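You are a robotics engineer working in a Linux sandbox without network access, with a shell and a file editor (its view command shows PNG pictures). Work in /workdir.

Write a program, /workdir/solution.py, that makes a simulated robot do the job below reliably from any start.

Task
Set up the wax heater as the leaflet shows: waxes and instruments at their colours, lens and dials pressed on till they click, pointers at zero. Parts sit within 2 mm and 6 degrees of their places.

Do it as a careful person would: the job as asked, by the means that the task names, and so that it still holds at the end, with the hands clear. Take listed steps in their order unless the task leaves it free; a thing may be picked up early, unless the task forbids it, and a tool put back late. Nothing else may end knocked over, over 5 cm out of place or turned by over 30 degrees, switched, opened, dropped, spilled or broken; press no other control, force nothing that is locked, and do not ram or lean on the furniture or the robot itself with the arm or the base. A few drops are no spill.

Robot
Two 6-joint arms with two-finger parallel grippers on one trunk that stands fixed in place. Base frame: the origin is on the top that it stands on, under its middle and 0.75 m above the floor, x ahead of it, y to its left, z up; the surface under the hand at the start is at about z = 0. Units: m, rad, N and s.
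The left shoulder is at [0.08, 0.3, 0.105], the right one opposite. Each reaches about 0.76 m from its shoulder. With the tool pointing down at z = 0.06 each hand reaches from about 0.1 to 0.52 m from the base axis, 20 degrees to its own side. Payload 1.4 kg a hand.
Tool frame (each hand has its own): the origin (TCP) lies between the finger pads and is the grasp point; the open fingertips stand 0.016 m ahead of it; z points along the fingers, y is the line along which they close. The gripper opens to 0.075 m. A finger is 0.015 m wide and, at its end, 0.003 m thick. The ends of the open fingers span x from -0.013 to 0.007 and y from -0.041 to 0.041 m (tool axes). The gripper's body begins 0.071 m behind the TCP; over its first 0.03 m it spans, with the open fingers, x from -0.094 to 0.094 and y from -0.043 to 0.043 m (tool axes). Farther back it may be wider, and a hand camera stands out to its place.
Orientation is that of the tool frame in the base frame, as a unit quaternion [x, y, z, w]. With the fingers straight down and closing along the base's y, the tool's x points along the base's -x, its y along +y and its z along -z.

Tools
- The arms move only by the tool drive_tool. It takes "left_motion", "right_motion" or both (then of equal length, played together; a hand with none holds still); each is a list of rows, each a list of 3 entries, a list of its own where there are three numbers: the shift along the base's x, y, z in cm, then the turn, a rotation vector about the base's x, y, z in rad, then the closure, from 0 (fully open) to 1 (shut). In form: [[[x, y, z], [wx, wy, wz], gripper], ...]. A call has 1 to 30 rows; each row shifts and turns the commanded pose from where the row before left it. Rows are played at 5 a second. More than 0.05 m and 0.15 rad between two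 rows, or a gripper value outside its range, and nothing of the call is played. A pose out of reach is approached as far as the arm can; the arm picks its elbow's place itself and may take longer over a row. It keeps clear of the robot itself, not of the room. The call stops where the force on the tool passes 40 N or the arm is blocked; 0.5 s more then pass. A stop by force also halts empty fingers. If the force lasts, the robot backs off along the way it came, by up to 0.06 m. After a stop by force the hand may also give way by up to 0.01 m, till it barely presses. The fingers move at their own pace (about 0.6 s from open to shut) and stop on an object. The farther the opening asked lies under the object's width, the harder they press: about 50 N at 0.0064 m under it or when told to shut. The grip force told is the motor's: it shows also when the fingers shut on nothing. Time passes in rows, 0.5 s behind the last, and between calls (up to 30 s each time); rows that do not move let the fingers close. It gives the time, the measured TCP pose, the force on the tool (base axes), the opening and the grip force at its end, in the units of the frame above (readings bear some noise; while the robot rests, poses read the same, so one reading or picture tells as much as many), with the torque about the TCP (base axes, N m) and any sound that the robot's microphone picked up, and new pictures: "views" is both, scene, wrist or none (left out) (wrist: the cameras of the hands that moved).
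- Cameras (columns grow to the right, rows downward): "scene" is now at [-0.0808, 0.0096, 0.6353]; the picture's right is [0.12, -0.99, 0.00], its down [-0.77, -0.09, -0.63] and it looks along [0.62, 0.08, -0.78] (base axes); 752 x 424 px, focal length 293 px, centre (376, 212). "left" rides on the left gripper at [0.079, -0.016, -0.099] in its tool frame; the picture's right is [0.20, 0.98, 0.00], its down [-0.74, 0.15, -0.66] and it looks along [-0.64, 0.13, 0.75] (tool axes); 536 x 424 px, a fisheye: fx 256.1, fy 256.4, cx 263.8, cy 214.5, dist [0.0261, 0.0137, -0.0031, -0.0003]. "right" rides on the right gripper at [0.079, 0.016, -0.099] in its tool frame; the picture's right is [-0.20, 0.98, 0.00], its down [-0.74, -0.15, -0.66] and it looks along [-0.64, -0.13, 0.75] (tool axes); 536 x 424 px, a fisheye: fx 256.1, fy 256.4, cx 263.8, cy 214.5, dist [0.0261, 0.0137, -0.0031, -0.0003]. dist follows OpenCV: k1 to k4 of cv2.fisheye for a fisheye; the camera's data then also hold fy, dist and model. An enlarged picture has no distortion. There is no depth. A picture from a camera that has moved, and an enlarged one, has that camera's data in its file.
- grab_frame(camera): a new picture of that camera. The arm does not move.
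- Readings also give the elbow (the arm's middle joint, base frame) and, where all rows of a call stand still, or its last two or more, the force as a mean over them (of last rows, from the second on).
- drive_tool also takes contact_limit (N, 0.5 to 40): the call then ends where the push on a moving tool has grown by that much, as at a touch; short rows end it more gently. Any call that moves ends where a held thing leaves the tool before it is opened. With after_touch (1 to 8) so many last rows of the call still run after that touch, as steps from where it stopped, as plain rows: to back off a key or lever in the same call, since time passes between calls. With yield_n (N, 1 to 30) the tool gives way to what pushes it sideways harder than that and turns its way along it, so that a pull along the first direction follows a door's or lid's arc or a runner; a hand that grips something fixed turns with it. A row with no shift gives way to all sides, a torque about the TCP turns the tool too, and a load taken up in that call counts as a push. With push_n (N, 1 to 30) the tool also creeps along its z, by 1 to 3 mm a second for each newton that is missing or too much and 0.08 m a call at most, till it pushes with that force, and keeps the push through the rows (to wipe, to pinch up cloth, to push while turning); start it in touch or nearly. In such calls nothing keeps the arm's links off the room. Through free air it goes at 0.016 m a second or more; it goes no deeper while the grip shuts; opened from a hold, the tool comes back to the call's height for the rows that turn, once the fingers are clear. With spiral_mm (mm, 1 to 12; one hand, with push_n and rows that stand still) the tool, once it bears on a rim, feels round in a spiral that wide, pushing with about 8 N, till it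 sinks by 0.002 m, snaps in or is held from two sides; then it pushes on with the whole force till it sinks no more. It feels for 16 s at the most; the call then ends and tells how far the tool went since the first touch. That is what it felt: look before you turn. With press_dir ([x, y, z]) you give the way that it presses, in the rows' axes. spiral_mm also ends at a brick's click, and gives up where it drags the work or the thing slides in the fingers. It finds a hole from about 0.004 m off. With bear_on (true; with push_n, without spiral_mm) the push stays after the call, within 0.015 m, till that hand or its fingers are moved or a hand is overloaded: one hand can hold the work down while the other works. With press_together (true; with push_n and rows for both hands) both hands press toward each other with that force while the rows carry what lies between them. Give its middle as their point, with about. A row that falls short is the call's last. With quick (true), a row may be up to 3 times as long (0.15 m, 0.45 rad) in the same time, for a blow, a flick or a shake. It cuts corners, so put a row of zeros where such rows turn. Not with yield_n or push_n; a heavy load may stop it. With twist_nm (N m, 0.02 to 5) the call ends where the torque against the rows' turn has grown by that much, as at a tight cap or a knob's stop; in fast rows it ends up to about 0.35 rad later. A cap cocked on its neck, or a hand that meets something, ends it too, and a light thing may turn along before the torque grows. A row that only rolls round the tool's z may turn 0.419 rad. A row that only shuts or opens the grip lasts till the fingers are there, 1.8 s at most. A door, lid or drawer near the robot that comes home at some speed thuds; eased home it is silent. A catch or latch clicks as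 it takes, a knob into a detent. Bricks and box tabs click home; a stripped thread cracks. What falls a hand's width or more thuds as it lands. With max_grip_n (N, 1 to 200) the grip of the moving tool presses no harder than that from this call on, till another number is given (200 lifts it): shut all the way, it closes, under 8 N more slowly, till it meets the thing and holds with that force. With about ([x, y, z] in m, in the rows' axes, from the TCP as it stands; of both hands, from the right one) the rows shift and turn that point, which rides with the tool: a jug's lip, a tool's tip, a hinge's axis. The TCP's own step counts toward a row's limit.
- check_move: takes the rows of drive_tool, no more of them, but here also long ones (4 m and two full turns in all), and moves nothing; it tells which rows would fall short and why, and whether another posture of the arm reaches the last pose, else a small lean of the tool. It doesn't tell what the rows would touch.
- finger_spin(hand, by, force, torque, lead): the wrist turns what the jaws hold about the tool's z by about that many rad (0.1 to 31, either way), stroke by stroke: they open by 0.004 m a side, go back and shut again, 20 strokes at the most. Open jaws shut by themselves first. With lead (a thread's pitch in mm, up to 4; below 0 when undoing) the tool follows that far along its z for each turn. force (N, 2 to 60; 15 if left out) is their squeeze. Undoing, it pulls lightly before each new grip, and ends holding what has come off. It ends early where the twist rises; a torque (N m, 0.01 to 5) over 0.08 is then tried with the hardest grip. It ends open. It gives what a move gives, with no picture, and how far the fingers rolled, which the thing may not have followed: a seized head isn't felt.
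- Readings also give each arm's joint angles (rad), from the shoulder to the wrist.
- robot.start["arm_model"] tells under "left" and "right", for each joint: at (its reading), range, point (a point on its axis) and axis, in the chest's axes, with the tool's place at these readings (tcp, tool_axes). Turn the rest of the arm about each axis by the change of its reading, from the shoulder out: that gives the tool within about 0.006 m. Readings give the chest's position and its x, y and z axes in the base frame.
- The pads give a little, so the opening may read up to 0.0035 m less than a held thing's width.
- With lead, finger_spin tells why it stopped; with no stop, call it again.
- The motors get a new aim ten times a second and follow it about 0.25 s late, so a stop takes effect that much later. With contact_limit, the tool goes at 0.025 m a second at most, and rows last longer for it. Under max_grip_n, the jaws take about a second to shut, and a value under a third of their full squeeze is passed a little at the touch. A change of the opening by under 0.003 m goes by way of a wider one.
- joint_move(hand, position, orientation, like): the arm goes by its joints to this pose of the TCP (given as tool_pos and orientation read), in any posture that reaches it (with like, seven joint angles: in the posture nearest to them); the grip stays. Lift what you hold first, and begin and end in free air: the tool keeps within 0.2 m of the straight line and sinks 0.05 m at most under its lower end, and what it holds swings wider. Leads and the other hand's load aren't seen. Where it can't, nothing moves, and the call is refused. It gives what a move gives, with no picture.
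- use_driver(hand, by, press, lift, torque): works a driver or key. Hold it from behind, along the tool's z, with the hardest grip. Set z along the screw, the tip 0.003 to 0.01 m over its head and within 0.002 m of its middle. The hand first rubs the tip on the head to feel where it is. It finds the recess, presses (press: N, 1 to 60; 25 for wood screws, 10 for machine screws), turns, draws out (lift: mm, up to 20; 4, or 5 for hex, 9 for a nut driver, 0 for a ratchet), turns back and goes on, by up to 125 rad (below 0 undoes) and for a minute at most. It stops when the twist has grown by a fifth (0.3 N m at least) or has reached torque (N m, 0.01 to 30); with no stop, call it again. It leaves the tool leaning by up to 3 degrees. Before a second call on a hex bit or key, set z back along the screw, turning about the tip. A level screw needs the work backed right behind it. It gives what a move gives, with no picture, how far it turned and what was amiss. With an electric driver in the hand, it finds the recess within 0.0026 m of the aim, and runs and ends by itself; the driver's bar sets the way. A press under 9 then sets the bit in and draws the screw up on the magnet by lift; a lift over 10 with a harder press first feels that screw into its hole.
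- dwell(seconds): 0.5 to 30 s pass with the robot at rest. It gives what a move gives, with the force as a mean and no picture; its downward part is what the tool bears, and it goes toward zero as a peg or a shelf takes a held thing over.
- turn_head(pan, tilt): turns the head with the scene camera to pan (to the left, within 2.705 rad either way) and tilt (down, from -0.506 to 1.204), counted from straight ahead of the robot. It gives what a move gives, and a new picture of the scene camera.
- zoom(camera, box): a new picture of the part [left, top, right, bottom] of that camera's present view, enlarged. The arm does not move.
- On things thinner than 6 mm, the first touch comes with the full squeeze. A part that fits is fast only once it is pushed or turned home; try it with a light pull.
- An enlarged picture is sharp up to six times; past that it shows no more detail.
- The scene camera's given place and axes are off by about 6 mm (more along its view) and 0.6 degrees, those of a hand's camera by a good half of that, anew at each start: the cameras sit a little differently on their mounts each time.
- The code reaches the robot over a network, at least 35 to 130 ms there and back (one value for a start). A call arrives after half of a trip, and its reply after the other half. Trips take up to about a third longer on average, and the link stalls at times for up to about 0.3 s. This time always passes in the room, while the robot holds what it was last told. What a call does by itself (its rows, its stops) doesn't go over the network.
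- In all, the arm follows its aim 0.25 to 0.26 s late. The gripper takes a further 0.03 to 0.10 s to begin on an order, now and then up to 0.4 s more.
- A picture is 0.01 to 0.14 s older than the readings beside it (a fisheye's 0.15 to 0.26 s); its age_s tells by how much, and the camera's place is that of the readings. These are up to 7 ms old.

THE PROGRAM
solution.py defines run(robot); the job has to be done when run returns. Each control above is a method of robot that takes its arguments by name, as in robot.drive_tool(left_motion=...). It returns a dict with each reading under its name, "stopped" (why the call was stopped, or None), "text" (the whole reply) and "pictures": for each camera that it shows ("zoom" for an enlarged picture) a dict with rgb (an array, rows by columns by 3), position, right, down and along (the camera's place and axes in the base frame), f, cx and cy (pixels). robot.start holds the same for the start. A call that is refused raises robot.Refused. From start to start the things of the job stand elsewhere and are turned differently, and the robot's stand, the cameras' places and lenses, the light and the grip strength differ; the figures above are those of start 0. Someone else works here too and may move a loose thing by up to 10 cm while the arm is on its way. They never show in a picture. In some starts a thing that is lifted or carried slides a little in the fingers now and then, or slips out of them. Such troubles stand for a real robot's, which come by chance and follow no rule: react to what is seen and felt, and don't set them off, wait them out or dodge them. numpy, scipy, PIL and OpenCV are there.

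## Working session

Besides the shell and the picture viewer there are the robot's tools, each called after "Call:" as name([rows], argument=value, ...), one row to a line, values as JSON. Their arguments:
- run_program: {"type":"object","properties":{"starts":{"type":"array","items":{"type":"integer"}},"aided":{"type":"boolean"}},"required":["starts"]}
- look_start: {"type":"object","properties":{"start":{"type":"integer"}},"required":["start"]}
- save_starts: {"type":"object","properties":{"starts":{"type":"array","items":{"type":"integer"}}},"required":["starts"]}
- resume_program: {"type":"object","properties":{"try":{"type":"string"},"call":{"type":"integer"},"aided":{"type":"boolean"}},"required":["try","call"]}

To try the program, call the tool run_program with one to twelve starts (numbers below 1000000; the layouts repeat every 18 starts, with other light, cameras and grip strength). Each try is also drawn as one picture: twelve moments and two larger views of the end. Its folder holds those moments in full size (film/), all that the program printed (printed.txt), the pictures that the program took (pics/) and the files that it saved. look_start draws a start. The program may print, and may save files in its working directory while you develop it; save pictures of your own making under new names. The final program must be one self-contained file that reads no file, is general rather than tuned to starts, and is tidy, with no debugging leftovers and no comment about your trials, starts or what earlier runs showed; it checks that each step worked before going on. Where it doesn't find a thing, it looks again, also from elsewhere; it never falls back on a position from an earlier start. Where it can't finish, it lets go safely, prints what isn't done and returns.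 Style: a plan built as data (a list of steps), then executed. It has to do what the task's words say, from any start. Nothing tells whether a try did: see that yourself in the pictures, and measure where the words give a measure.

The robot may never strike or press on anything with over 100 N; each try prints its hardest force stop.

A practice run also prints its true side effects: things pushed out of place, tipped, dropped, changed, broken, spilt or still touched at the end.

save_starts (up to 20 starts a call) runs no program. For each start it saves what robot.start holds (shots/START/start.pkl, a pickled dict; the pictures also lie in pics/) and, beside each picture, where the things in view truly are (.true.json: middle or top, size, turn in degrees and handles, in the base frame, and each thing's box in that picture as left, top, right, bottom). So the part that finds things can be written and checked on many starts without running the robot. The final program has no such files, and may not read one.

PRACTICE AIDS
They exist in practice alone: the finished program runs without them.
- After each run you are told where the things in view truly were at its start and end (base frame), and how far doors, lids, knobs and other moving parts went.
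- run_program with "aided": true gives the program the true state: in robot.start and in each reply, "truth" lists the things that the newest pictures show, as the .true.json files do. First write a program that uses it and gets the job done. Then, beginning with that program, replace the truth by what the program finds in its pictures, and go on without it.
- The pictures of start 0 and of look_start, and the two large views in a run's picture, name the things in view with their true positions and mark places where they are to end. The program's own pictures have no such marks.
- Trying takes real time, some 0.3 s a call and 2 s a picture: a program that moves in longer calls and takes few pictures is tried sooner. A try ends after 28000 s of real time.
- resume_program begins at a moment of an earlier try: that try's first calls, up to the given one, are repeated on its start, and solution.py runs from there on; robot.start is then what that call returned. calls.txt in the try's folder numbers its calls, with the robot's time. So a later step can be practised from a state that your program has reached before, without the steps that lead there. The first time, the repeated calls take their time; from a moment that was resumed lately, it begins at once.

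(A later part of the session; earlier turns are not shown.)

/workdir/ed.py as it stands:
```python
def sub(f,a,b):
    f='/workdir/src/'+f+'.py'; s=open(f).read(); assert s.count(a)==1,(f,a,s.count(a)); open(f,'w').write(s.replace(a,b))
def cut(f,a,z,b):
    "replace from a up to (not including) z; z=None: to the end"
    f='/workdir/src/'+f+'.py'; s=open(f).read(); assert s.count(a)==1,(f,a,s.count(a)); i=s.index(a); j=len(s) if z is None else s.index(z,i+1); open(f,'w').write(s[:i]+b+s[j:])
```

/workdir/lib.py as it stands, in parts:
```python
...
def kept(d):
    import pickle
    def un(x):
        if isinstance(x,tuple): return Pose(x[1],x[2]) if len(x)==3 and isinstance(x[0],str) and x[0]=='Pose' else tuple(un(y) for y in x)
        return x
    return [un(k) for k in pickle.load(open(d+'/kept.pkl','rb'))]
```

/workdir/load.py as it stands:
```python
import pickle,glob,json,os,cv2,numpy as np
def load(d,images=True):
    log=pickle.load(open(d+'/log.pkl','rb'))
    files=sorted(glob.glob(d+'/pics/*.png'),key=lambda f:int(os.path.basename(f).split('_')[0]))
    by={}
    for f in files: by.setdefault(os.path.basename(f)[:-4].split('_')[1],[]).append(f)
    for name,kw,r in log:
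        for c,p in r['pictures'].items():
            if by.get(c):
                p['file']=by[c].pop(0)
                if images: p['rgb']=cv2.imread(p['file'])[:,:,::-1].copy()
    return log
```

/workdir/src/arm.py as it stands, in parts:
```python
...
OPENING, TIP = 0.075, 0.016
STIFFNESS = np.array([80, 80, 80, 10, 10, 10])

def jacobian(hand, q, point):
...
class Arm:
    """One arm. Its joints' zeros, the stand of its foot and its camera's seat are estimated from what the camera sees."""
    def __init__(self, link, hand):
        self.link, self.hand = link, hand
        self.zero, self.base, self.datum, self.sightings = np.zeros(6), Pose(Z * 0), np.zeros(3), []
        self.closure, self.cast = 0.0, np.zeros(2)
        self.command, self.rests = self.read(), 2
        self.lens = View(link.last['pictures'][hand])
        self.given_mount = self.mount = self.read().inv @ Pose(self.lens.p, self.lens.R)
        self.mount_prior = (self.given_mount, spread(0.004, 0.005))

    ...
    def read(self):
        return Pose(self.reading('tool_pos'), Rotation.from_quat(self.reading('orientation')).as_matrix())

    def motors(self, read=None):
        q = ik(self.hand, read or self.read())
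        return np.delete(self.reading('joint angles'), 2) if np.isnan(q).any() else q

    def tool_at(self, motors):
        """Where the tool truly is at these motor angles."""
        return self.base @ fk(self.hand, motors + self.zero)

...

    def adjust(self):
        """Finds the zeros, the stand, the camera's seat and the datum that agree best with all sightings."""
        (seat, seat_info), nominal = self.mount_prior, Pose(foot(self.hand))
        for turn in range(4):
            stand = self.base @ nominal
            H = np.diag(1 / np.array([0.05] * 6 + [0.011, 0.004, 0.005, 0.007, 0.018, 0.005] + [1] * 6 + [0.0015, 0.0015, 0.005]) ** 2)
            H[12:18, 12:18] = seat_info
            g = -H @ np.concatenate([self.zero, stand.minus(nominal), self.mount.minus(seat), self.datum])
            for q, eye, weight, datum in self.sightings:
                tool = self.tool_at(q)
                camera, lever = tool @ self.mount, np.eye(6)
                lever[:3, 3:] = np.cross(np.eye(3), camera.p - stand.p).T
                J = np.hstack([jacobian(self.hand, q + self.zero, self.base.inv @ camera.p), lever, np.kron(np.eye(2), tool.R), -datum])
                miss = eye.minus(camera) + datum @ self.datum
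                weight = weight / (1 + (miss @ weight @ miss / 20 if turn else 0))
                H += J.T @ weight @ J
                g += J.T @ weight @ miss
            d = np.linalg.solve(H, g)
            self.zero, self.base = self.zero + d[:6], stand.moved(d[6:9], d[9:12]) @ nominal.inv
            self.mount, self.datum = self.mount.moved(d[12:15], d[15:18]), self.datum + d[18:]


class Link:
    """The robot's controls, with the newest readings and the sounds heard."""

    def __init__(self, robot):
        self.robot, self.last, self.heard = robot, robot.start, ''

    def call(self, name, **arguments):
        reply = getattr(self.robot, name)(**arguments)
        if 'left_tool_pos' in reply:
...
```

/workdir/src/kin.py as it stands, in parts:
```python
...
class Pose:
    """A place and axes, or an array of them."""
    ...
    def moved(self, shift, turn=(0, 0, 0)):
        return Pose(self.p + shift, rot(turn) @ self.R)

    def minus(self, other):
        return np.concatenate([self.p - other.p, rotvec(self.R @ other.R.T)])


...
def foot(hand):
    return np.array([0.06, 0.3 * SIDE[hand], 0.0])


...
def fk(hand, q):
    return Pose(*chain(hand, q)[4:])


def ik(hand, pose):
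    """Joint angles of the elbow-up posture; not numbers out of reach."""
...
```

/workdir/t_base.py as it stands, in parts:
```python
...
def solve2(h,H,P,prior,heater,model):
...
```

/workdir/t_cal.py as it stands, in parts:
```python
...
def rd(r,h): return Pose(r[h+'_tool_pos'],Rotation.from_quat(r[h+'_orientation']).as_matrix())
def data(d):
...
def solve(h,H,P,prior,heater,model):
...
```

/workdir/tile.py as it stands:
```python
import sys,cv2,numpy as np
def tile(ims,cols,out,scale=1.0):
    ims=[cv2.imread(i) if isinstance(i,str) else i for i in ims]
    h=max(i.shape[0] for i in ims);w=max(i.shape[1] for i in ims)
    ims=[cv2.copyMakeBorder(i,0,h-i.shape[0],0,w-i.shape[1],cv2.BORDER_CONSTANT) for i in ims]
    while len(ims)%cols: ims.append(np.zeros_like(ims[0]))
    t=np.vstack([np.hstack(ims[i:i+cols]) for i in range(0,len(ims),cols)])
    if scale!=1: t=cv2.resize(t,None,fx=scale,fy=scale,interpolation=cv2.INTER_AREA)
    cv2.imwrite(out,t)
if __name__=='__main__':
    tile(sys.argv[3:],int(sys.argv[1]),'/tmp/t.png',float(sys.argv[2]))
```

```bash
cd /workdir; cat src/sight.py src/parts.py
```

```text
# ---------------------------------------------------------------- looking
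def in_axes(R, info):
    turn = np.kron(np.eye(2), R)
    return turn @ info @ turn.T


def moved_by(kind, pose, before):
    """How far a part's outline has gone between two poses."""
    if kind.is_round and kind is not DIAL:
        return np.linalg.norm(pose @ kind.middle - before @ kind.middle) + kind.radius * np.linalg.norm(pose.up - before.up)
    return np.linalg.norm(pose @ kind.hull - before @ kind.hull, axis=1).max()


def fit_hold(view, kind, hold):
    """The best fit of a part that the fingers took at hold, and in which it may have slid or turned since."""
    doubt = np.diag(np.array([0.0015, 0.0004, 0.001, 0.01, 0.004 if kind is LENS else 0.015 if kind in INSTRUMENTS else 0.05, 0.01]) ** 2)
    doubt[3:, 3:] += np.outer(hold.up, hold.up) * 0.1 * (kind is DIAL)
    view.mask = None if kind in INSTRUMENTS else view.mask
    fit, info, expected = Fit(view, kind.whole), in_axes(view.tool.R, np.linalg.inv(doubt)), view.tool @ hold
    scale = fit.scale(expected.p)

    def attempts(poses, reach, keep):
        found = sorted((fit.search(pose, info, reach * scale, 4) for pose in poses), key=lambda f: -f[1])
        starts = [pose for pose, _ in found[:keep]]
        starts = [pointed(view, pose) for pose in starts] if kind is DIAL else starts
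        return [copy.copy(fit).run(pose, info, 0.001 * scale) for pose in starts]

    def merit(found):
        return found.score - 0.09 * np.tanh(moved_by(kind, found.pose, expected) / 0.008)

    ray = unit(expected.p - view.p)
    fits = [copy.copy(fit).run(expected, info, 0.002 * scale)] + attempts([expected], 0.003, 1)
    fits += attempts([expected.moved(ray * d) for d in (-0.002, 0.002)], 0.004, 2)
    if max(map(merit, fits)) < 0.75:
        pivot = Pose(Z * (TIP - 0.006))
        turns = np.arange(-5, 6) * 0.15 if kind is not LENS else [0]
        fits += attempts([view.tool @ pivot.moved(Z * d, Y * a) @ pivot.inv @ hold for a in turns for d in (-0.004, 0, 0.004)], 0.008, 8)
    return max(fits, key=merit)


class Watcher(Mover):
    """Keeps the room's picture true. loss: where a part was last lost from sight or from the hand; gaze: the head's pan and tilt."""
    loss, gaze = None, None

    def start_up(self):
        def lifted(arm):
            d = arm.tool().p - foot(arm.hand)
            return [arm.solve(polar(arm.hand, 0.3, np.arctan2(d[1], d[0]), 0.2, 0.44)), arm.solve(polar(arm.hand, 0.25, 0, 0.28, 0.8)), self.parked(arm)]

        self.check(self.link.drive({arm: lifted(arm) for arm in self.arms}))
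        for closure in (0.8, 0.0):
            for arm in self.arms:
                arm.closure = closure
            self.link.drive({arm: [arm.motors(arm.command)] for arm in self.arms}, rest=2)
            for arm in self.arms:
                arm.find_fingers()
        self.survey()
        for arm in self.arms:
            self.calibrate(arm)
        self.sweep(STOCK)

    def panorama(self, gaze):
        """The head camera's view, pieced together from enlarged tiles."""
        whole, tiles = View(self.link.call('turn_head', pan=gaze[0], tilt=gaze[1])['pictures']['scene']), []
        size = np.array(whole.rgb.shape[1::-1])
        for centre in [(u, v) for v in (-0.235, 0.215) for u in (-0.76, 0, 0.76)]:
            box = np.clip([whole.c + whole.f * (centre + s * size / 1800) for s in (-1, 1)], 0, size)
            tiles.append(View(self.link.call('zoom', camera='scene', box=box.ravel().tolist())['pictures']['zoom']))
        return stitch(tiles, 900)

    def survey(self):
        """Looks over the table with the head's camera."""
        self.park()
        room, arms = self.room, [b for arm in self.arms for b in bones(arm.hand, arm.motors() + arm.zero)]
        for gaze in [self.gaze] if self.gaze else [(0.0, 1.1), (0.0, 1.0), (0.25, 1.05), (-0.25, 1.05)]:
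            view = self.panorama(gaze)
            if chart_room(view, room, arms):
                self.gaze = gaze
                break
        else:
            raise Trouble('the heater is not in sight')
        found = find_loose(view, room, room.unfitted(), arms, 0.001, (0.36, 0.0), (0.38, 0.9), self.loss is not None)
        for part in found:
            part.is_surveyed = True
        for part in room.loose:
            part.score = min(part.score, SURE)
        room.loose = distinct(found + room.loose, room.unfitted(), view.p)
        room.holders = room.holders or [Solid(Pose([*p.pose.p[:2], MAT]), (0.009, 0.009, 0.018), True) for p in found if p.kind in INSTRUMENTS]
        say('survey', room.heater.p * 1000, ' '.join('%s:%.2f(%.0f,%.0f,%.1f)' % (p.kind.name[:4], p.score, *p.middle[:2] * 1000, p.pose.up[2]) for p in room.loose))

    def look_at(self, point, arms=None, slant=0.0):
        """Takes a hand to where its camera sees point well; gives that arm."""
        options = [(cost - (arm is self.busy), arm, tools[i]) for arm in arms or self.arms
                   for tools, costs in [viewpoints(arm, point, self.room, 8, slant)] for i, cost in enumerate(costs)]
        for _, arm, tool in sorted(options, key=lambda option: option[0]):
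            if self.allows(arm, raised(tool, -0.005)):
                self.travel(arm, arm.solve(tool))
                return arm
        raise Trouble('no way to see it')

    def sweep(self, kinds):
        """Searches with the hands' cameras for missing parts of these kinds, first where the head's camera cannot see."""
        room = self.room
        points = np.array([(x, y, 0.01) for x in np.arange(-0.02, 0.66, 0.02) for y in np.arange(-0.8, 0.8, 0.02)])
        screens = BASES + [heater_body(room.heater)] + room.fitted(room.heater)
        is_open = np.min([s.distance(points) for s in BASES + room.sides + room.leaflet], 0) > 0.01
        points = points[is_open & (np.min([np.linalg.norm(points - foot(hand), axis=1) for hand in SIDE], 0) < 0.64)]
        on_deck = heater_body(room.heater).distance(points) < 0
        need = 0.1 + np.any([s.hides(points, room.eye.p, 0.012) for s in screens + BASE_PLATES], 0) * ~on_deck
        if self.loss is not None:
            need += 2 * np.exp(-np.linalg.norm((points - self.loss)[:, :2], axis=1) / 0.08)
        points[on_deck, 2] += DECK
        apart = np.linalg.norm(points[:, None] - points, axis=2)
        for _ in range(20):
            wanted = {kind: n for kind, n in room.missing().items() if n > 0}
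            if not wanted.keys() & set(kinds) or not need.any():
                return
            i = ((apart < 0.09) @ need * (0.5 + (need > 0))).argmax()
            need[apart[i] < 0.03] = 0
            try:
                arm = self.look_at(points[i])
            except Trouble:
                need[apart[i] < 0.09] = 0
                continue
            view = arm.picture(points[i], 0.14)
            known = [s for part in room.loose for s in part.solids()]
            found = find_loose(view, room, wanted, known, 0.002, points[i, :2], (0.16, 0.16), self.loss is not None)
            room.loose += [part for part in found if part.score > SURE]
            need[(apart[i] < 0.13) & view.shows(points, view.project(points)) & ~np.any([s.hides(points, view.p) for s in screens], 0)] = 0
            say('sweep', points[i] * 1000, ' '.join('%s:%.2f(%.0f,%.0f,%.1f)' % (p.kind.name[:4], p.score, *p.middle[:2] * 1000, p.pose.up[2]) for p in found))

    def see_heater(self, arm, point, reach=0.01, is_datum=False):
        """The heater's pose as this arm's camera finds it, with the picture."""
        room = self.room
        view = arm.picture(point, 0.13 if is_datum else 0.1)
        for solid in self.held.part.kind.solids(view.tool @ self.held.hold) if self.held else ():
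            view.paint(view.mask, solid.corners(), 3)
        fit = refind_heater(view, room, reach)
        if fit.score < 0.55:
            wide = refind_heater(view, room, 0.11)
            fit = wide if wide.score > fit.score + 0.1 else fit
        say('  heater', fit.score, fit.seen, fit.pose.minus(room.heater) * 1000)
        keep('fit', arm.hand, -1, fit.pose, Pose(view.p, view.R), fit.score)
        if fit.score < 0.4 or fit.pose.up[2] < 0.98:
            raise Trouble('the heater is not where it was')
        if is_datum:
            return arm.learn(fit, room.heater, spread(0.0002, 0.001), True), view
        heater = arm.learn(fit, flat(fit.pose), spread((1, 1, 0.0003), (0.002, 0.002, 1)))
        room.heater = flat(heater)
        return heater, view

    def calibrate(self, arm):
        """Looks at the heater from the stations that tell most of how the arm truly stands."""
        deck, known = self.room.heater @ (Z * DECK), np.eye(6) / 0.05 ** 2
        tools, costs = viewpoints(arm, deck, self.room, 150)
        gains = [J.T @ spread(0.001, 0.004) @ J / (1 + 0.3 * (cost - costs[0])) ** 2
                 for q, cost in zip(arm.solve(tools), costs) for J in [jacobian(arm.hand, q, deck)]]
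        for _ in range(5):
            i = np.argmax([np.linalg.slogdet(known + gain)[1] for gain in gains]) if arm.sightings else 0
            gain, gains[i] = gains[i], 0 * gains[i]
            try:
                self.travel(arm, arm.solve(tools[i]))
                heater, view = self.see_heater(arm, deck, 0.02 if arm.sightings else 0.06, True)
            except Trouble:
                tools, gains = tools[1:], gains[1:]
                continue
            known += gain
            cream = heater @ np.array([(x, y, DECK) for x in (-0.09, -0.05, 0.09) for y in (-0.064, -0.044, 0.04)])
            arm.cast = np.median(chroma_of(sample(view.blurred(2), view.project(cream)[None])[0]), 0) - CREAM_CHROMA
        say('calibrated', arm.hand, arm.zero * 1000, (arm.base @ Pose(foot(arm.hand))).minus(Pose(foot(arm.hand))) * 1000, arm.datum * 1000, arm.cast)

    def see_mats(self, view, point, screens):
        """Sets the edges of the mats near point right by this view."""
        for mat in self.room.mats:
            fit = Fit(view, MatShape(mat.pose.inv @ point, 0.06), screens)
            fit.run(mat.pose, spread((0.008, 0.008, 1e-4), (1e-3, 1e-3, 0.005)), 0.014 * fit.scale(point))
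            if fit.score > 0.6:
                say('  mat', fit.score, fit.pose.minus(mat.pose) * 1000)
                mat.pose = flat(fit.pose)

    def locate(self, arm, part):
        """Finds the part anew in the hand's camera; tells whether it is there."""
        kind, room, before = part.kind, self.room, part.pose
        view = arm.picture(part.middle, 0.03 + kind.radius)
        screens = [heater_body(room.heater)] * int(part.middle[2] < DECK) + BASES + room.fitted(room.heater)
        screens += [s for other in room.loose if other is not part for s in other.solids()]
        self.see_mats(view, part.middle, screens + part.solids())
        fit = fit_resting(view, kind, [before], 0.025, room, screens, 0.003)
        if fit.score < 0.8 or kind in PLUGS + [LENS]:
            point = fit.pose @ kind.middle if fit.score > 0.4 else part.middle
            others = [find_at(view, kind, point, room, screens, upright, 0.003) for upright in (True, False)]
            fit = max([fit] + [f for f in others if f.score > fit.score + 0.02], key=lambda f: f.score)
        say('  locate', kind.name, fit.score, (fit.pose @ kind.middle - part.middle) * 1000, fit.pose.up[2], fit.is_level)
        keep('locate', arm.hand, list(STOCK).index(kind), fit.pose, Pose(view.p, view.R), fit.score)
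        if fit.score < 0.5:
            return False
        pose, middle = fit.pose, fit.pose @ kind.middle
        if fit.is_level:
            across = 0.002 if part.is_surveyed and np.linalg.norm(middle - before @ kind.middle) < 0.022 else 1
            known = kind.resting(before @ kind.middle if across < 1 else middle, kind.settled(pose.R), fit.under)
            pose = arm.learn(fit, known, spread((across, across, 0.001), (0.02, 0.02, 1)))
        if fit.is_level or (pose @ kind.hull)[:, 2].min() < fit.under + 0.006 < DECK:
            pose = kind.seen_resting(view.p, pose @ kind.middle, kind.settled(pose.R) if fit.is_level else pose.R, fit.under)
        part.pose, part.score = pose, fit.score
        self.see_mats(view, part.middle, screens + part.solids())
        part.is_surveyed = False
        keep('located', arm.hand, list(STOCK).index(kind), part.pose)
        return True

    def see_hold(self):
        """Finds how the part sits in the hand."""
        move = self.held
        arm, kind = move.arm, move.part.kind
        if not self.holds():
            raise Trouble(f'the {kind.name} is not in the hand')
        view = arm.picture(arm.tool() @ move.hold @ kind.middle, 0.008 + kind.radius)
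        fit = fit_hold(view, kind, move.taken)
        hold = view.tool.inv @ fit.pose
        say('  hold', fit.score, hold.minus(move.taken) * 1000, arm.reading('grip_width') * 1000)
        keep('hold', arm.hand, list(STOCK).index(kind), hold, Pose(view.p, view.R), view.tool, fit.score, move.taken)
        if fit.score > 0.4:
            move.hold, move.taken = hold, hold if moved_by(kind, hold, move.taken) > 0.004 else move.taken

    def see_seat(self, arm, step, heater):
        """Whether the hand's camera shows the step's part in its seat; if not, the part where it shows near by, or None."""
        kind, seat = step.kind, heater @ step.seat
        view = arm.picture(seat @ kind.middle, 0.014 + kind.radius)
        screens = [heater_body(heater.moved(-Z * 0.0005))] + [Solid(heater @ TRIM[0].pose, TRIM[0].half)] * (kind is STAND)
        screens += [s for s in self.room.fitted(heater, step) if kind is STAND or s.distance(seat @ kind.middle) > 0.012]
        if kind in PLUGS:
            top = seat @ np.vstack([circle(Z * kind.height, r, 16, 0)[:, :3] for r in (0.003, 0.007, 0.01)])
            rim = seat.inv @ (top + (view.p - top) * (0.008 / (view.p - top)[:, 2:]))
            top = top[(np.hypot(rim[:, 0], rim[:, 1]) < 0.014) & view.shows(top, view.project(top))]
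            share = has_colour(chroma_of(sample(view.blurred(2), view.project(top)[None])[0]) - view.cast, kind.colour, 0.6).mean() if len(top) else 0
            say('  seated', step.name, len(top), share)
            return share > 0.6, None
        ray, info = unit(seat @ kind.middle - view.p), spread(0.002, 0.03)
        info[:3, :3] += np.outer(ray, ray) / 0.0007 ** 2
        fit = fit_part(view, kind, [seat], 0.002, info, screens)
        aside, turn = np.linalg.norm(np.cross(fit.pose @ kind.middle - seat @ kind.middle, ray)), seat.R.T @ fit.pose.minus(seat)[3:]
        say('  seated', step.name, fit.score, fit.seen, aside * 1000, turn * 100)
        keep('inspect', arm.hand, list(STOCK).index(kind), seat, Pose(view.p, view.R), fit.pose)
        play = 1.5 if kind in INSTRUMENTS else 1
        is_level = np.linalg.norm(turn[:2] / (0.11, 0.033 if kind is STAND else 0.11)) < play
        if fit.score > 0.55 / play and aside < 0.0035 * play and is_level and abs(turn[2]) < 0.07:
            return True, None
        turns = [Z * 0] + [rot(Z * a) @ X * 0.2 for a in np.arange(6) * np.pi / 3]
        poses = [seat.moved(Z * up, turn) for up in (0.003, step.entry) for turn in turns]
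        fit = fit_part(view, kind, poses, 0.012, spread(0.006, 0.15), screens, 4)
        say('  askew', fit.score, (seat.inv @ fit.pose).minus(Pose(Z * 0)) * 1000)
        return False, Part(kind, fit.pose, fit.score) if fit.score * min(1, 0.3 + purity(fit, kind)) > 0.6 else None

    def review(self, steps, arm=None):
        """Takes in which of these steps' parts are in their seats. What seems not to be is looked at again from elsewhere."""
        room, found = self.room, {}
        for slant in (None, 0.5, 0.25)[arm is None:]:
            point = np.mean([room.heater @ step.seat.p for step in steps], 0) * [1, 1, 0] + Z * DECK
            arm = arm if slant is None else self.look_at(point, slant=slant)
            heater, _ = self.see_heater(arm, point)
            for step in list(steps):
                is_seated, part = self.see_seat(arm, step, heater)
                found[step] = part or found.get(step)
                if is_seated:
                    steps = [other for other in steps if other is not step]
                    room.done += [step] * (step not in room.done)
            if not steps:
                return
        for step in steps:
            if step in room.done:
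                room.done.remove(step)
                self.loss = room.heater @ step.seat.p
            if found[step] and room.missing()[step.kind] > 0:
                room.loose.append(found[step])


# ---------------------------------------------------------------- the parts
MAT = 0.008


class Kind:
    """What is known of a kind of part. Its origin is the middle of its underside; sizes are in mm.
    bulk: stacked pieces (from, to, half length[, half width]); blot: the size of its patch of colour;
    rests: the turns about y, in degrees, in which it can lie."""

    def __init__(self, name, colour, shape, bulk, blot, rests, whole=None):
        self.name, self.colour, self.shape, self.whole = name, colour, shape, whole or shape
        self.blot, self.rests = blot / 1000, rests
        self.pieces = [Solid(Pose(Z * (a + b) / 2000), np.array([r[0], r[-1], (b - a) / 2]) / 1000, len(r) == 1)
                       for a, b, *r in bulk]
        self.hull = np.vstack([piece.corners() for piece in self.pieces])
        self.height = self.hull[:, 2].max()
        self.middle = Z * self.height * (0.65 if name == 'lid' else 0.5)
        self.radius = np.linalg.norm(self.hull - self.middle, axis=1).max()
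        self.is_round = self.pieces[0].is_round

    def solids(self, pose):
        return [Solid(pose @ piece.pose, piece.half, piece.is_round) for piece in self.pieces]

    def resting(self, point, R, level):
        """The pose with these axes whose middle is over point and that just touches the level."""
        return Pose([*(point - R @ self.middle)[:2], level - (self.hull @ R[2]).min()], R)

    def seen_resting(self, eye, point, R, level):
        """The same, with its middle on the line from an eye through point."""
        height = (self.resting(point, R, level) @ self.middle)[2]
        return self.resting(eye + (point - eye) * (height - eye[2]) / (point[2] - eye[2]), R, level)

    def settled(self, R):
        """The axes nearest to R in which the part lies flat."""
        ups = [np.array([np.sin(a), 0, np.cos(a)]) for a in np.radians(self.rests)]
        if self.is_round:
            ups = [rot(Z * np.arctan2(R[2, 1], R[2, 0])) @ up for up in ups]
        else:
            ups += [Y, -Y]
        up = R @ max(ups, key=lambda up: up @ R[2])
        return rot(np.cross(up, Z) / np.sinc(np.arccos(min(up[2], 1)) / np.pi)) @ R

    def attitudes(self, upright):
        """The ways in which it may stand, upright or nearly so, or else lie."""
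        turns = [rot(Z * a) for a in np.arange(12 if self.is_round else 24) * np.pi / (6 if self.is_round else 12)]
        if not self.is_round:
            return turns if upright else [R @ rot(np.array(v) * np.pi / 2) for v in (X, Y, -Y, 2 * X) for R in turns]
        if upright:
            return [np.eye(3)] + [R @ rot(Y * 0.36) @ R.T for R in turns[::2] if self.name != 'instrument']
        if self.name == 'instrument':
            turns += [R @ rot(Z * np.pi / 12) for R in turns]
        return [R @ rot(Y * np.radians(a)) for a in self.rests[1:] for R in turns[:1 if a == 180 else None]]


def instrument(colour, is_whole):
    """Its outline: the whole of it, or the part of the handle that shows above a holder."""
    low, steel = (MARKED, PLAIN) if is_whole else (SKIP, SKIP)
    return Turned([(0, 0, SKIP, 0), (3.5, 0, low, 0), (4.5, 1, low, 0), (4.5, 26, MARKED, 0), (4.5, 71.5, MARKED, 0), (2.7, 78, MARKED, 0),
                   (1.2, 78.01, steel, 0), (1.2, 90, SKIP, 0), (1.4, 106.2, steel, 0), (1.2, 107.1, steel, 0), (0, 107.1, SKIP, 0)],
                  hue_tone(CHROMA[colour], 3 if is_whole else 0.8), 0.0008)


POT = Kind('pot', 'steel', Turned([(0, 0, PLAIN, 0), (16.5, 0, PLAIN, 0), (18, 1.6, CREASE, 0), (18, 38, PLAIN, 2), (16.45, 38, CREASE, 2),
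                                   (15.5, 37, SKIP, 1), (15.5, 2, SKIP, 0), (0, 2, SKIP, 0)]), [(0, 38, 18)], 30, (0, 90, 180))
PLUGS = [Kind('plug', c, Turned([(0, 0.15, MARKED, 0), (12.25, 0.15, MARKED, 1), (13.33, 1.2, MARKED, 1), (13.33, 24.8, MARKED, 1),
                                 (12.25, 25.85, MARKED, 1), (0, 25.85, SKIP, 0)], hue_tone(CHROMA[c])), [(0, 26, 13.5)], 24, (0, 90)) for c in WAXES]
LID = Kind('lid', 'dark', LidShape(), [(0, 6, 15.1), (6, 8.5, 19.5), (8.5, 23, 7.5)], 14, (0, 129, 180))
LENS = Kind('lens', 'amber', Turned([(0, 0, MARKED, 0), (7.83, 0, MARKED, 0)]
                                    + [(7.83 * np.cos(a), 9.6 + 4.2 * np.sin(a), MARKED, 0) for a in np.linspace(0, np.pi / 2, 7)],
                                    hue_tone(CHROMA['amber'], 5), 0.0007, 0.0002), [(0, 14, 8)], 14, (0, 90, 180))
DIAL = Kind('dial', 'dark', DialShape(), [(0, 16, 13)], 22, (0, 90, 180))
STAND = Kind('stand', 'dark', StandShape(), [(0, 30, 54, 11)], 30, (0, 90, 180, 270))
INSTRUMENTS = [Kind('instrument', c, instrument(c, False), [(0, 108, 4.5)], 10, (0, 90), instrument(c, True)) for c in HANDLES]
STOCK = {STAND: 1, **{k: 1 for k in PLUGS + INSTRUMENTS}, LENS: 1, DIAL: 2, LID: 4, POT: 4}


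class Part:
    """A loose part. is_surveyed: whether the head's camera was the last to see it; failures: moves that did not lift it."""

    def __init__(self, kind, pose, score=1.0):
        self.kind, self.pose, self.score = kind, pose, score
        self.is_surveyed, self.failures = False, []

    @property
    def middle(self):
        return self.pose @ self.kind.middle

    def solids(self):
        return self.kind.solids(self.pose)
```

```bash
cd /workdir; cat t_cal.py; echo ------; cat t_base.py; echo -----; cat ed.py lib.py ev.py mk.sh py.py
```

```text
from lib import *
import glob,pickle,json
from scipy.optimize import least_squares
np.set_printoptions(precision=1,suppress=True,linewidth=200)
def truth(n):
    t=json.load(open(glob.glob(f'/workdir/shots/{n%18}/pics/*scene.true.json')[0])); return t if isinstance(t,list) else t.get('things',t)
def rd(r,h): return Pose(r[h+'_tool_pos'],Rotation.from_quat(r[h+'_orientation']).as_matrix())
def data(d):
    L=pickle.load(open(d+'/log.pkl','rb')); K=kept(d); T=truth(int(d.split('start')[1])); s=L[0][2]; ks=list(STOCK); out={}
    for h in SIDE:
        v=dict(s['pictures'][h]); v['rgb']=np.zeros((2,2,3)); v=View(v); M=rd(s,h).inv@Pose(v.p,v.R); H=[];P=[];prior=None
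        for k in K:
            if k[1]=='sighting' and k[2]==h: prior=k[4]
            if k[1] in('fit','locate') and k[2]==h and k[6]>0.65:
                v=dict(L[k[0]][2]['pictures']['zoom']); v['rgb']=np.zeros((2,2,3)); v=View(v); q=ik(h,Pose(v.p,v.R)@M.inv); rel=k[5].inv@k[4]
                if k[1]=='fit': H.append((q,rel,k[0])); heater=k[4]
                else:
                    kind=ks[k[3]]; c=k[4]@(Z*kind.height/2); t=min(T,key=lambda t:np.linalg.norm(c-t['centre']))
                    if np.linalg.norm(c-t['centre'])<0.025 and kind.name[:3] in t['name'] and kind not in INSTRUMENTS: P.append((q,rel@(Z*kind.height/2),np.array(t['centre']),k[0],kind.name))
        out[h]=(H,P,prior,Pose([*T[0]['centre'][:2],0],rot(Z*np.radians(T[0]['yaw']))))
    return out
def feats(h,q):
    sh,el,wr,ce,tcp,R=chain(h,q); u=unit((ce-foot(h))*[1,1,0]); com=tcp-R[:,2]*0.1
    return np.array([(0.3*el+0.7*ce-sh)@u,(0.2*wr+0.8*com-el)@u,(com-wr)@u])
def solve(h,H,P,prior,heater,model):
    F={id(x):feats(h,x[0]) for x in H+P}; q0=np.array([0,0.5,1.4,1.2,1.57,0])
    def cam(x,s):
        q=s[0]+x[:6]
        if 's' in model: q=q+np.r_[0,x[15:18]*(F[id(s)]-[0.2,0.15,0.05]),0,0]
        if 'g' in model: q=q+x[18:24]*(s[0]-q0)
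        return fk(h,q)@prior[0].moved(x[6:9],x[9:12])
    def res(x,raw=False):
        hp=heater.moved([x[12],x[13],0],Z*x[14]); pt=Z*DECK
        a=np.array([np.r_[(c@s[1])@pt-hp@pt,(c@s[1]).minus(hp)[3:]] for s in H for c in [cam(x,s)]])
        b=np.array([cam(x,s)@s[1]-s[2] for s in P]).reshape(-1,3)
        if raw: return a,b
        return np.r_[(a/[.001,.001,.001,.006,.006,.005]).ravel(),(b/[.001,.001,.0012]).ravel(),x[:6]/.05,np.linalg.cholesky(prior[1]).T@x[6:12],x[12:15]/[.003,.003,.01],x[15:18]/.3,x[18:24]/.05]
    x=least_squares(res,np.zeros(24),loss="soft_l1",f_scale=2).x; solve.cam=cam; return x,res(x,True)
if __name__=='__main__':
  for d in sys.argv[2:]:
    for h,(H,P,prior,heater) in data('runs/'+d).items():
        if len(P)<5: continue
        print(d,h,len(H),len(P))
        for model in('','s','g'):
            x,(a,b)=solve(h,H[::2],P,prior,heater,model); print('   %-2s'%model,'heater',np.sqrt((a**2).mean(0))*1000,'parts',np.sqrt((b**2).mean(0))*1000,'max',np.abs(b).max(0)*1000,x[15:18]*1000 if model=='s' else x[18:]*1000 if model else x[:6]*1000)
------
from t_cal import *
def solve2(h,H,P,prior,heater,model):
    q0=np.array([0,0.5,1.4,1.2,1.57,0]); S=H+P
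    Q=np.array([s[0] for s in S]); F=np.array([feats(h,q) for q in Q])-[0.2,0.15,0.05]
    def cams(x):
        q=Q+x[:6]
        if 's' in model: q[:,1:4]+=x[15:18]*F
        if 'g' in model: q=q+x[18:24]*(Q-q0)
        if 'c' in model: q=q+x[24:30]*np.sin(Q-q0)+x[30:36]*(np.cos(Q-q0)-1)
        if '1' in model: q[:,0]+=x[24]*np.sin(Q[:,0])+x[30]*(np.cos(Q[:,0])-1)
        T=stack([fk(h,a) for a in q])@prior[0].moved(x[6:9],x[9:12])
        if 'b' in model: T=Pose(foot(h)).moved(x[36:39]*0.2,x[39:42])@Pose(-foot(h))@T
        if 't' in model: T=Pose(foot(h)).moved(Z*0,x[39:42])@Pose(-foot(h))@T
        return T
    def res(x,raw=False):
        hp=heater.moved([x[12],x[13],0],Z*x[14]); pt=Z*DECK; T=cams(x)
        a=np.array([np.r_[(T[i]@s[1])@pt-hp@pt,(T[i]@s[1]).minus(hp)[3:]] for i,s in enumerate(H)])
        b=np.array([T[len(H)+i]@s[1]-s[2] for i,s in enumerate(P)])
        if raw: return a,b
        return np.r_[(a/[.001,.001,.001,.006,.006,.005]).ravel(),(b/[.001,.001,.0012]).ravel(),x[:6]/.05,np.linalg.cholesky(prior[1]).T@x[6:12],x[12:15]/[.001,.001,.01],x[15:18]/.3,x[18:]/.05]
    r=least_squares(res,np.zeros(42),loss='soft_l1',f_scale=2,max_nfev=25); return r.x,res(r.x,True),r.cost
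for d in sys.argv[2:]:
  for h,(H,P,prior,heater) in data('runs/'+d).items():
    if len(P)<6: continue
    H=H[:5]+H[5::4]; x,(a,b),c=solve2(h,H,P,prior,heater,'b'); print(d,h[0],len(P),np.sqrt((b**2).mean(0))*1000,'base',x[36:]*[.2,.2,.2,1,1,1]*1000,'zero',(x[:6]*1000).round(),flush=True)
-----
def sub(f,a,b):
    f='/workdir/src/'+f+'.py'; s=open(f).read(); assert s.count(a)==1,(f,a,s.count(a)); open(f,'w').write(s.replace(a,b))
def cut(f,a,z,b):
    "replace from a up to (not including) z; z=None: to the end"
    f='/workdir/src/'+f+'.py'; s=open(f).read(); assert s.count(a)==1,(f,a,s.count(a)); i=s.index(a); j=len(s) if z is None else s.index(z,i+1); open(f,'w').write(s[:i]+b+s[j:])
import sys,os
sys.path.insert(0,'/workdir')
from load import load
from tile import tile
for f in 'kin cam fit turned shapes parts survey space arm plan motion sight job'.split():
    if os.path.exists(f'/workdir/src/{f}.py'): exec(compile(open(f'/workdir/src/{f}.py').read(),f'/workdir/src/{f}.py','exec'))
np.set_printoptions(precision=4,suppress=True,linewidth=170)
def draw(fit,pose=None,scale=1,im=None,col=(0,255,0),rad=6):
    if im is None: im=cv2.resize(fit.view.rgb[:,:,::-1],None,fx=scale,fy=scale,interpolation=cv2.INTER_CUBIC).copy()
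    P,u,n,t=fit.lay(pose or fit.pose,2000)
    for a in u: cv2.circle(im,tuple(np.round(((a+.5)*scale-.5)*8).astype(int)),rad,col,-1,cv2.LINE_AA,3)
    return im
def pano(d):
    log=load(d if '/' in str(d) else f'/workdir/runs/008_start{d}')
    return stitch([View(r['pictures']['zoom']) for a,k,r in log if a=='zoom' and k['camera']=='scene'][:6],900),log
def say(*a): pass
def keep(*a): pass
def kept(d):
    import pickle
    def un(x):
        if isinstance(x,tuple): return Pose(x[1],x[2]) if len(x)==3 and isinstance(x[0],str) and x[0]=='Pose' else tuple(un(y) for y in x)
        return x
    return [un(k) for k in pickle.load(open(d+'/kept.pkl','rb'))]
# usage: ev.py RUN a b : out.txt lines and calls between call numbers
import sys,re,pickle
d='runs/'+sys.argv[1]; a,b=int(sys.argv[2]),int(sys.argv[3])
for l in open(d+'/out.txt'):
    m=re.match(r'\[(\d+)\]',l)
    if m and a<=int(m[1])<=b and ('settle' not in l or len(sys.argv)>4): print(re.sub(r'\s+',' ',l)[:int(sys.argv[5]) if len(sys.argv)>5 else 150])
if len(sys.argv)>4 and 'c' in sys.argv[4]:
    L=pickle.load(open(d+'/log.pkl','rb'))
    for n in range(a,min(b+1,len(L))):
        name,k,r=L[n]; h='right' if 'right_motion' in k else 'left'
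        if name!='zoom': print(n,name,h,len(k.get(h+'_motion',[])),r.get(h+'_tool_pos'),r.get(h+'_wrist_force'),r.get(h+'_grip_width'),r.get('heard',''),[l[-130:] for l in r['text'].split('\n') if 'reach,' in l or 'short' in l or 'stopped' in l])
cd /workdir; [ $# = 0 ] && set plan motion sight job
cat $(for f in kin cam fit turned shapes parts survey space arm "$@" dev; do echo src/$f.py; done) > solution.py
import sys; sys.path.insert(0,"/workdir"); exec(open(sys.argv[1]).read())
```

```bash
cd /workdir; cat > /tmp/e.py <<'EOF'
from ed import *
cut('arm','    def adjust(self):','class Link:','''    def slopes(self, motors, point):
        """How a point of the hand shifts and turns with the joints' zeros and the foot's stand."""
        lever = np.eye(6)
        lever[:3, 3:] = np.cross(np.eye(3), point - self.base @ foot(self.hand)).T
        return np.hstack([jacobian(self.hand, motors + self.zero, self.base.inv @ point), lever])

    def adjust(self):
        """Finds the zeros, the stand, the camera's seat and the datum that agree best with all sightings,
        and with the fingertips having been within some millimetres of where they were first read."""
        (seat, seat_info), nominal = self.mount_prior, Pose(foot(self.hand))
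        for turn in range(4):
            stand, tip = self.base @ nominal, self.tool(self.first).p
            H = np.diag(1 / np.array([0.05] * 6 + [0.011, 0.004, 0.005, 0.007, 0.018, 0.005] + [1] * 6 + [0.0015, 0.0015, 0.005]) ** 2)
            H[12:18, 12:18] = seat_info
            g = -H @ np.concatenate([self.zero, stand.minus(nominal), self.mount.minus(seat), self.datum])
            J = self.slopes(self.motors(self.first), tip)[:3]
            H[:12, :12] += J.T @ J / ORIGIN ** 2
            g[:12] += J.T @ (self.first.p - tip) / ORIGIN ** 2
            for q, eye, weight, datum in self.sightings:
                tool = self.tool_at(q)
                camera = tool @ self.mount
                J = np.hstack([self.slopes(q, camera.p), np.kron(np.eye(2), tool.R), -datum])
                miss = eye.minus(camera) + datum @ self.datum
                weight = weight / (1 + (miss @ weight @ miss / 20 if turn else 0))
                H += J.T @ weight @ J
                g += J.T @ weight @ miss
            d = np.linalg.solve(H, g)
            self.zero, self.base = self.zero + d[:6], stand.moved(d[6:9], d[9:12]) @ nominal.inv
            self.mount, self.datum = self.mount.moved(d[12:15], d[15:18]), self.datum + d[18:]


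''')
sub('arm',"        self.command, self.rests = self.read(), 2\n","        self.first, self.command, self.rests = self.read(), self.read(), 2\n")
sub('arm',"STIFFNESS = np","ORIGIN = 0.002\nSTIFFNESS = np")
EOF
python3 py.py /tmp/e.py
cat > t_origin.py <<'EOF'
from t_cal import *
import lib
class L: pass
for d in sys.argv[2:]:
    d='runs/'+d; D=data(d); K=kept(d); log=pickle.load(open(d+'/log.pkl','rb'))
    for h,(H,P,prior,heater) in D.items():
        if len(P)<3: continue
        S=[k for k in K if k[1]=='sighting' and k[2]==h]
        out=[]
        for org in (1,0.004,0.002,0.001):
            lib.ORIGIN=org
            l=L(); l.last=copy.deepcopy(log[0][2])
            for p in l.last['pictures'].values(): p['rgb']=np.zeros((2,2,3))
            a=Arm(l,h)
            for k in S:
                if not np.any(k[3][3]): break
                a.mount_prior=k[4]
                if not a.sightings: a.mount=k[4][0]
                a.sightings.append(k[3]); a.adjust()
            e=np.array([a.tool_at(s[0])@a.mount@s[1]-s[2] for s in P])
            out.append('%s'%(np.percentile(np.abs(e),85,axis=0)*1000))
        print(d[9:],h[0],len(a.sightings),len(P),*out,flush=True)
EOF
python3 py.py t_origin.py 015_start9 015_start10 015_start11 015_start12 015_start22 015_start23 015_start24 015_start25
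```

```text
start9 l 5 9 [3.4 2.8 0.9] [3.5 2.2 0.5] [3.4 1.6 0.6] [3.4 1.1 0.8]
start9 r 5 4 [1.  5.  4.3] [1.1 4.5 4.2] [1.6 4.1 4.3] [1.9 3.9 4.4]
start10 l 5 19 [3.9 4.8 4.5] [3.8 4.7 4.4] [3.8 4.6 4.1] [3.9 4.5 3.3]
start11 l 5 17 [5.1 4.8 2.6] [2.7 3.5 2.1] [2.3 2.3 1.8] [2.5 2.3 1.9]
start12 l 5 11 [6.9 1.4 1.8] [5.3 1.  1.8] [4.1 1.4 1.6] [3.4 1.6 1.6]
start12 r 5 15 [1.4 5.8 4.8] [1.5 5.5 4.6] [1.5 4.9 4.2] [1.3 4.2 3.5]
start22 l 5 11 [2.5 4.9 2.4] [1.6 3.9 2.3] [1.2 2.7 2.1] [0.9 1.7 1.8]
start22 r 5 3 [1.  2.8 1.6] [1.1 2.4 1.6] [1.1 1.9 1.4] [1.  1.7 1.2]
start23 l 5 8 [2.1 5.9 3. ] [2.5 4.5 2.5] [2.8 3.3 1.9] [2.7 2.3 1.1]
start23 r 5 7 [1.5 2.8 5.2] [1.3 2.7 5.1] [1.2 2.7 5. ] [1.  2.8 4.6]
start24 r 5 11 [4.4 3.1 1.5] [4.3 3.1 1.5] [4.2 3.1 1.5] [4.1 3.1 1.6]
start25 l 5 8 [15.9 14.   1.6] [17.3 14.6  1.6] [18.4 14.3  1.6] [19.  14.   1.5]
start25 r 5 21 [5.7 5.6 3.3] [7.2 7.  3.4] [8.4 8.3 3.4] [9.1 9.1 3.3]
```

```bash
cd /workdir; python3 ev.py 015_start25 0 130 | cut -c1-170 | head -70; python3 - <<'EOF'
import json,glob
t=json.load(open(glob.glob('/workdir/shots/7/pics/*scene.true.json')[0])); t=t if isinstance(t,list) else t.get('things',t)
for x in t: print(x['name'],[round(1000*c) for c in x['centre']],x.get('yaw'))
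EOF
```

```text
[3] fingers left 0.905 [ 5.8 -1.1 -10.4 -0.1 -0.4 -0. ] 
[4] fingers right 0.905 [-0.2 -1.6 -2.4 0.3 -0.3 0.2] 
[6] fingers left 0.864 [ 5.6 -1. -10.2 -0.1 -0.4 -0. ] 
[7] fingers right 0.86 [-0.6 -1.7 -1.9 0.3 -0.3 0.2] 
[14] survey [ 343.2 -253.3 0. ] lens:0.98(318,-517,1.0) stan:0.83(599,-620,1.0) inst:0.96(455,-510,1.0) inst:0.95(455,-440,1.0) inst:0.95(455,-580,1.0
[16] heater 0.934 0.992 [ -5.4 -10.2 5.7 14. -57.5 -100.3] 
[18] heater 0.947 0.983 [ 1. 1.6 -0.9 1.8 0.4 0. ] 
[20] heater 0.957 0.98 [-0.1 -1.6 2.2 -5.8 1.5 -4.6] 
[22] heater 0.919 0.948 [ 0.1 1.3 0.9 -6.9 2.4 1.9] 
[24] heater 0.954 0.996 [ 1.7 1.1 0.3 -0.5 2.3 -0.9] 
[24] calibrated left [-10.2 -8.5 22.2 2.5 -13.2 100.8] [ 0.4 -0.4 -1.2] [ 0. -0.] 
[27] heater 0.837 0.983 [ 2.4 8. -0.2 43.8 -37.5 -23.4] 
[29] heater 0.864 0.983 [-0.9 -3. -0.7 -1.7 4.8 -6. ] 
[31] heater 0.878 0.989 [-0. -1.4 0.3 6.1 2.1 -4.2] 
[33] heater 0.83 0.989 [-2.7 1.3 -0. 3.7 -1.1 4.2] 
[35] heater 0.831 0.989 [-1.9 -2.5 -0.1 -3. 5.4 0.7] 
[35] calibrated right [ 13.4 32.1 -27.5 39.2 26.9 -16.1] [-1.9 -0.6 0.8] [-0. -0.] 
[35] STEP pot in the red well 60.4 
[35] move right 2.24 last [440.8 -36. 8. ] 36 [9, 10] 
[38] mat 0.96 [-4.9 5.9 -0. -0. 0. 2.6] 
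[38] locate pot 0.827 [-5.3 5.2 -2.3] 1 True 
[38] mat 0.952 [ 0.6 -1.4 0. 0. 0. -1. ] 
[41] gripped 35 17.8 
[44] hold 0.877 [-0.5 -0.4 0.4 10.9 -1.1 1.9] 35 
[45] heater 0.872 0.65 [-1.4 -2.7 -1.3 4.4 -7. -2.7] 
[47] heater 0.884 0.619 [-0.2 0.3 -1.2 1.1 -2.3 2. ] 
[49] down [-0.2 0. 24.2 0.6 2.1 0.9] [0.0, 0.1, -0.4] 
[50] down [ 0.8 -0.2 16.2 3.4 -4.8 -1.3] [0.7, 1.2, 0.6] 
[51] down [ 0.7 -0.2 -0. 3.9 -7.4 0.5] [-3.1, -1.2, 2.2] 
[55] heater 0.887 0.7 [ 0.4 -0.3 -0.7 1.1 -4.6 -0.1] 
[56] seated pot in the red well 0.844 0.807 0.661 [ 1. -0.2 -0. ] 
[56] STEP pot in the pink well 94.1 
[56] move right 1.97 last [373.4 6.8 8.1] 36 [9, 10] 
[59] locate pot 0.878 [-10. 4.2 -0.8] 1 True 
[61] locate pot 0.9 [0.1 0. 0.9] 1 True 
[65] gripped 35.2 18.1 
[68] hold 0.9 [ -0.4 0.4 1.4 -8.6 -12.1 1.4] 35.2 
[69] heater 0.875 0.621 [-1. -0.1 -0. -1. 3.8 -1.3] 
[71] heater 0.89 0.634 [ 0.2 0.4 0. -2.2 1.2 1.6] 
[73] down [-0.6 -0.3 24.8 1.1 3.1 -1.8] [-0.3, 1.1, -1.4] 
[74] down [ 0.2 -0. 15.5 1.4 -0.9 -1.9] [-0.1, -0.1, 0.2] 
[75] down [ 0.6 -0.6 -0.4 -0.6 1. -4. ] [0.0, 0.7, 4.1] 
[79] heater 0.906 0.746 [-0. 0.2 0.4 -0.6 0.2 1.1] 
[80] seated pot in the pink well 0.743 0.798 0.67 [-0.2 0.2 -0. ] 
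[80] STEP pot in the blue well 128 
[81] move right 1.39 last [129.9 -75.8 -0. ] 36 [0, 0] 
[84] locate pot 0.867 [-10.9 5.7 4.3] 1 True 
[87] locate pot 0.825 [-1.9 -0.6 4.2] 1 True 
[91] gripped 34.9 17.6 
[94] hold 0.911 [ 1.6 0.7 -3.5 -20.9 -0.2 -0. ] 34.9 
[95] heater 0.903 0.861 [ 0.1 -1.1 0.6 -1.1 -0.5 -3.7] 
[97] heater 0.906 0.855 [-0.4 0.4 0.4 -4.9 -0.4 2.9] 
[98] down [ 0.4 0.2 25.4 -4.4 -0.3 -3.1] [-0.4, 0.3, -0.3] 
[99] down [ 0.8 -0.6 15.4 -2.5 -5.6 -7.7] [-0.7, 0.3, 0.8] 
[100] down [ 0.7 0.2 -0.5 -4.4 -4.8 -5.8] [0.4, -0.6, 4.5] 
[104] heater 0.91 0.941 [-0. -0.1 0.5 -0.8 1.2 -1. ] 
[105] seated pot in the blue well 0.726 0.802 0.598 [ 0.4 0.3 -0. ] 
[105] STEP pot in the green well 157 
[105] move left 5.73 last [557.6 6.6 -0.2] 36 [38, 40] 
[109] locate pot 0.788 [-1.7 -0.3 -0.3] 1 True 
[113] gripped 34.7 18.3 
[116] hold 0.824 [ 1.6 -0.1 0. -3.5 5.5 2.9] 34.7 
[117] heater 0.853 0.9 [ 7.2 2.2 5.3 -7.8 -5.4 6.3] 
[120] heater 0.869 0.878 [-1.1 -0.1 3.4 -0.9 -2.3 -0.3] 
[124] down [ 1.4 -0.8 27. -4.4 -4.2 4.5] [0.2, 0.5, -0.4] 
[125] down [ 0.5 -1.4 20.4 -7.4 -2. 3.4] [-2.1, 0.6, 2.4] 
[128] hold 0.842 [ 1.6 -0.3 -0.1 -1.4 3.3 1.2] 34.7 
[129] heater 0.884 0.926 [ 0.1 -0.4 2.1 -4.3 -0.9 -1.1] 
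wax heater [344, -254, 28] 173.0
steel wax pot [130, -76, 19] -135.0
red wax plug [153, -202, 13] -119.0
clear pot lid [487, 232, 12] -33.0
steel wax pot [442, -36, 27] 8.0
pink wax plug [449, 130, 21] 177.0
clear pot lid [214, -52, 12] 112.0
steel wax pot [374, 7, 27] -112.0
blue wax plug [508, 95, 13] 142.0
clear pot lid [336, -56, 19] 18.0
steel wax pot [559, 6, 19] 167.0
green wax plug [568, 69, 13] -30.0
clear pot lid [267, 129, 20] -120.0
instrument stand [599, -620, 15] -102.0
orange waxing instrument [455, -510, 62] -90.0
purple waxing instrument [455, -580, 62] -90.0
```

```bash
cd /workdir; cat > /tmp/t.py <<'EOF'
src=open('t_base.py').read().split('for d in sys.argv')[0]; exec(src)
for d in sys.argv[2:]:
  s0=pickle.load(open('runs/'+d+'/log.pkl','rb'))[0][2]
  for h,(H,P,prior,heater) in data('runs/'+d).items():
    if len(P)<6: continue
    H=H[:5]+H[5::4]; x,(a,b),c=solve2(h,H,P,prior,heater,'b')
    T=Pose(foot(h)).moved(x[36:39]*0.2,x[39:42])@Pose(-foot(h))@fk(h,ik(h,rd(s0,h))+x[:6])
    print(d,h[0],len(P),np.sqrt((b**2).mean(0))*1000,'base',x[36:]*[.2,.2,.2,1,1,1]*1000,'zero',(x[:6]*1000).round(),'tcp',(T.p-rd(s0,h).p)*1000,'datum',x[12:15]*1000,flush=True)
    if '25' in d: print((b*1000).round().T, [p[3] for p in P])
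EOF
python3 py.py /tmp/t.py 015_start25 015_start12
```

```text
015_start25 l 8 [8.6 6.4 0.6] base [-6.2  2.6  4.6 10.7 -9.3 12.9] zero [-13.  11.   7.  -2. -29.  98.] tcp [-8.   0.9  2.8] datum [-0.1  0.2  5. ]
[[ -3.  -4.  -3.   3.   3.  15.  15.  -9.]
 [  6.   4.   6.  -5.  -5. -10. -10.   4.]
 [  1.  -0.   0.  -0.  -1.  -1.  -0.   1.]] [109, 225, 227, 236, 238, 247, 249, 343]
015_start25 r 21 [1.3 0.7 1. ] base [ 14.3   3.9 -11.2  -5.8 -13.5   1.3] zero [  1.   2. -22.  78.  21. -34.] tcp [ 1.7 11.4 -0.6] datum [-0.5  0.1 -3.6]
[[ 0. -2. -2. -1. -1. -1. -1.  1. -0.  1.  4. -0.  0. -0.  1. -0.  1.  0.  1.  1.  0.]
 [-0. -1. -1.  0. -0.  0.  0.  1.  1.  1. -1.  1.  1.  1. -1.  0. -1. -1. -0. -1. -0.]
 [ 0.  1.  3. -1. -0.  1.  1.  1.  1.  1.  1.  0. -0. -2. -1. -1.  0. -2.  0. -0.  0.]] [38, 59, 61, 84, 87, 148, 152, 176, 178, 200, 202, 276, 298, 300, 319, 321, 442, 452, 462, 472, 482]
015_start12 l 11 [1.2 0.5 1.1] base [-1.9  1.4 -3.9  9.5 -5.1  4.4] zero [ -4.   4. -20.   7. -23.   3.] tcp [ 0.1 -0.7  0.7] datum [0.3 0.  0.7]
015_start12 r 15 [0.6 0.7 0.8] base [-10.5  -3.6   1.5  -7.8 -22.6  -5. ] zero [ -5.  15.   8. -62. -36.  21.] tcp [0.2 0.8 0.2] datum [0.5 0.2 5.2]
```

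```bash
cd /workdir; python3 - <<'EOF'
import pickle,glob
for d in sorted(glob.glob('runs/015_*')):
    s=pickle.load(open(d+'/log.pkl','rb'))[0][2]; print(d,s['left_tool_pos'],s['right_tool_pos'],s['right_joint angles'])
EOF
```

```text
runs/015_start10 [0.3971, 0.297, 0.1166] [0.3964, -0.2968, 0.1219] [0.007, 0.452, 0.0, 1.286, 1.429, 1.566, 0.007]
runs/015_start11 [0.3976, 0.2966, 0.1097] [0.3973, -0.2968, 0.1219] [0.007, 0.452, 0.0, 1.285, 1.428, 1.567, 0.007]
runs/015_start12 [0.3966, 0.2966, 0.1206] [0.3932, -0.2966, 0.1257] [0.007, 0.445, 0.0, 1.281, 1.449, 1.566, 0.007]
runs/015_start22 [0.396, 0.2967, 0.1183] [0.3877, -0.2211, 0.1232] [0.208, 0.445, 0.0, 1.292, 1.428, 1.567, 0.208]
runs/015_start23 [0.3989, 0.2967, 0.1125] [0.395, -0.2966, 0.1228] [0.007, 0.45, 0.0, 1.286, 1.436, 1.566, 0.007]
runs/015_start24 [0.3961, 0.2967, 0.1171] [0.3969, -0.2969, 0.1222] [0.007, 0.452, 0.0, 1.285, 1.429, 1.567, 0.007]
runs/015_start25 [0.3967, 0.2966, 0.1174] [0.2028, -0.5201, 0.122] [-0.862, 0.063, 0.0, 1.775, 1.306, 1.58, -0.862]
runs/015_start9 [0.3946, 0.2972, 0.1175] [0.2113, -0.5166, 0.1219] [-0.831, 0.07, 0.0, 1.766, 1.3, 1.581, -0.831]
```

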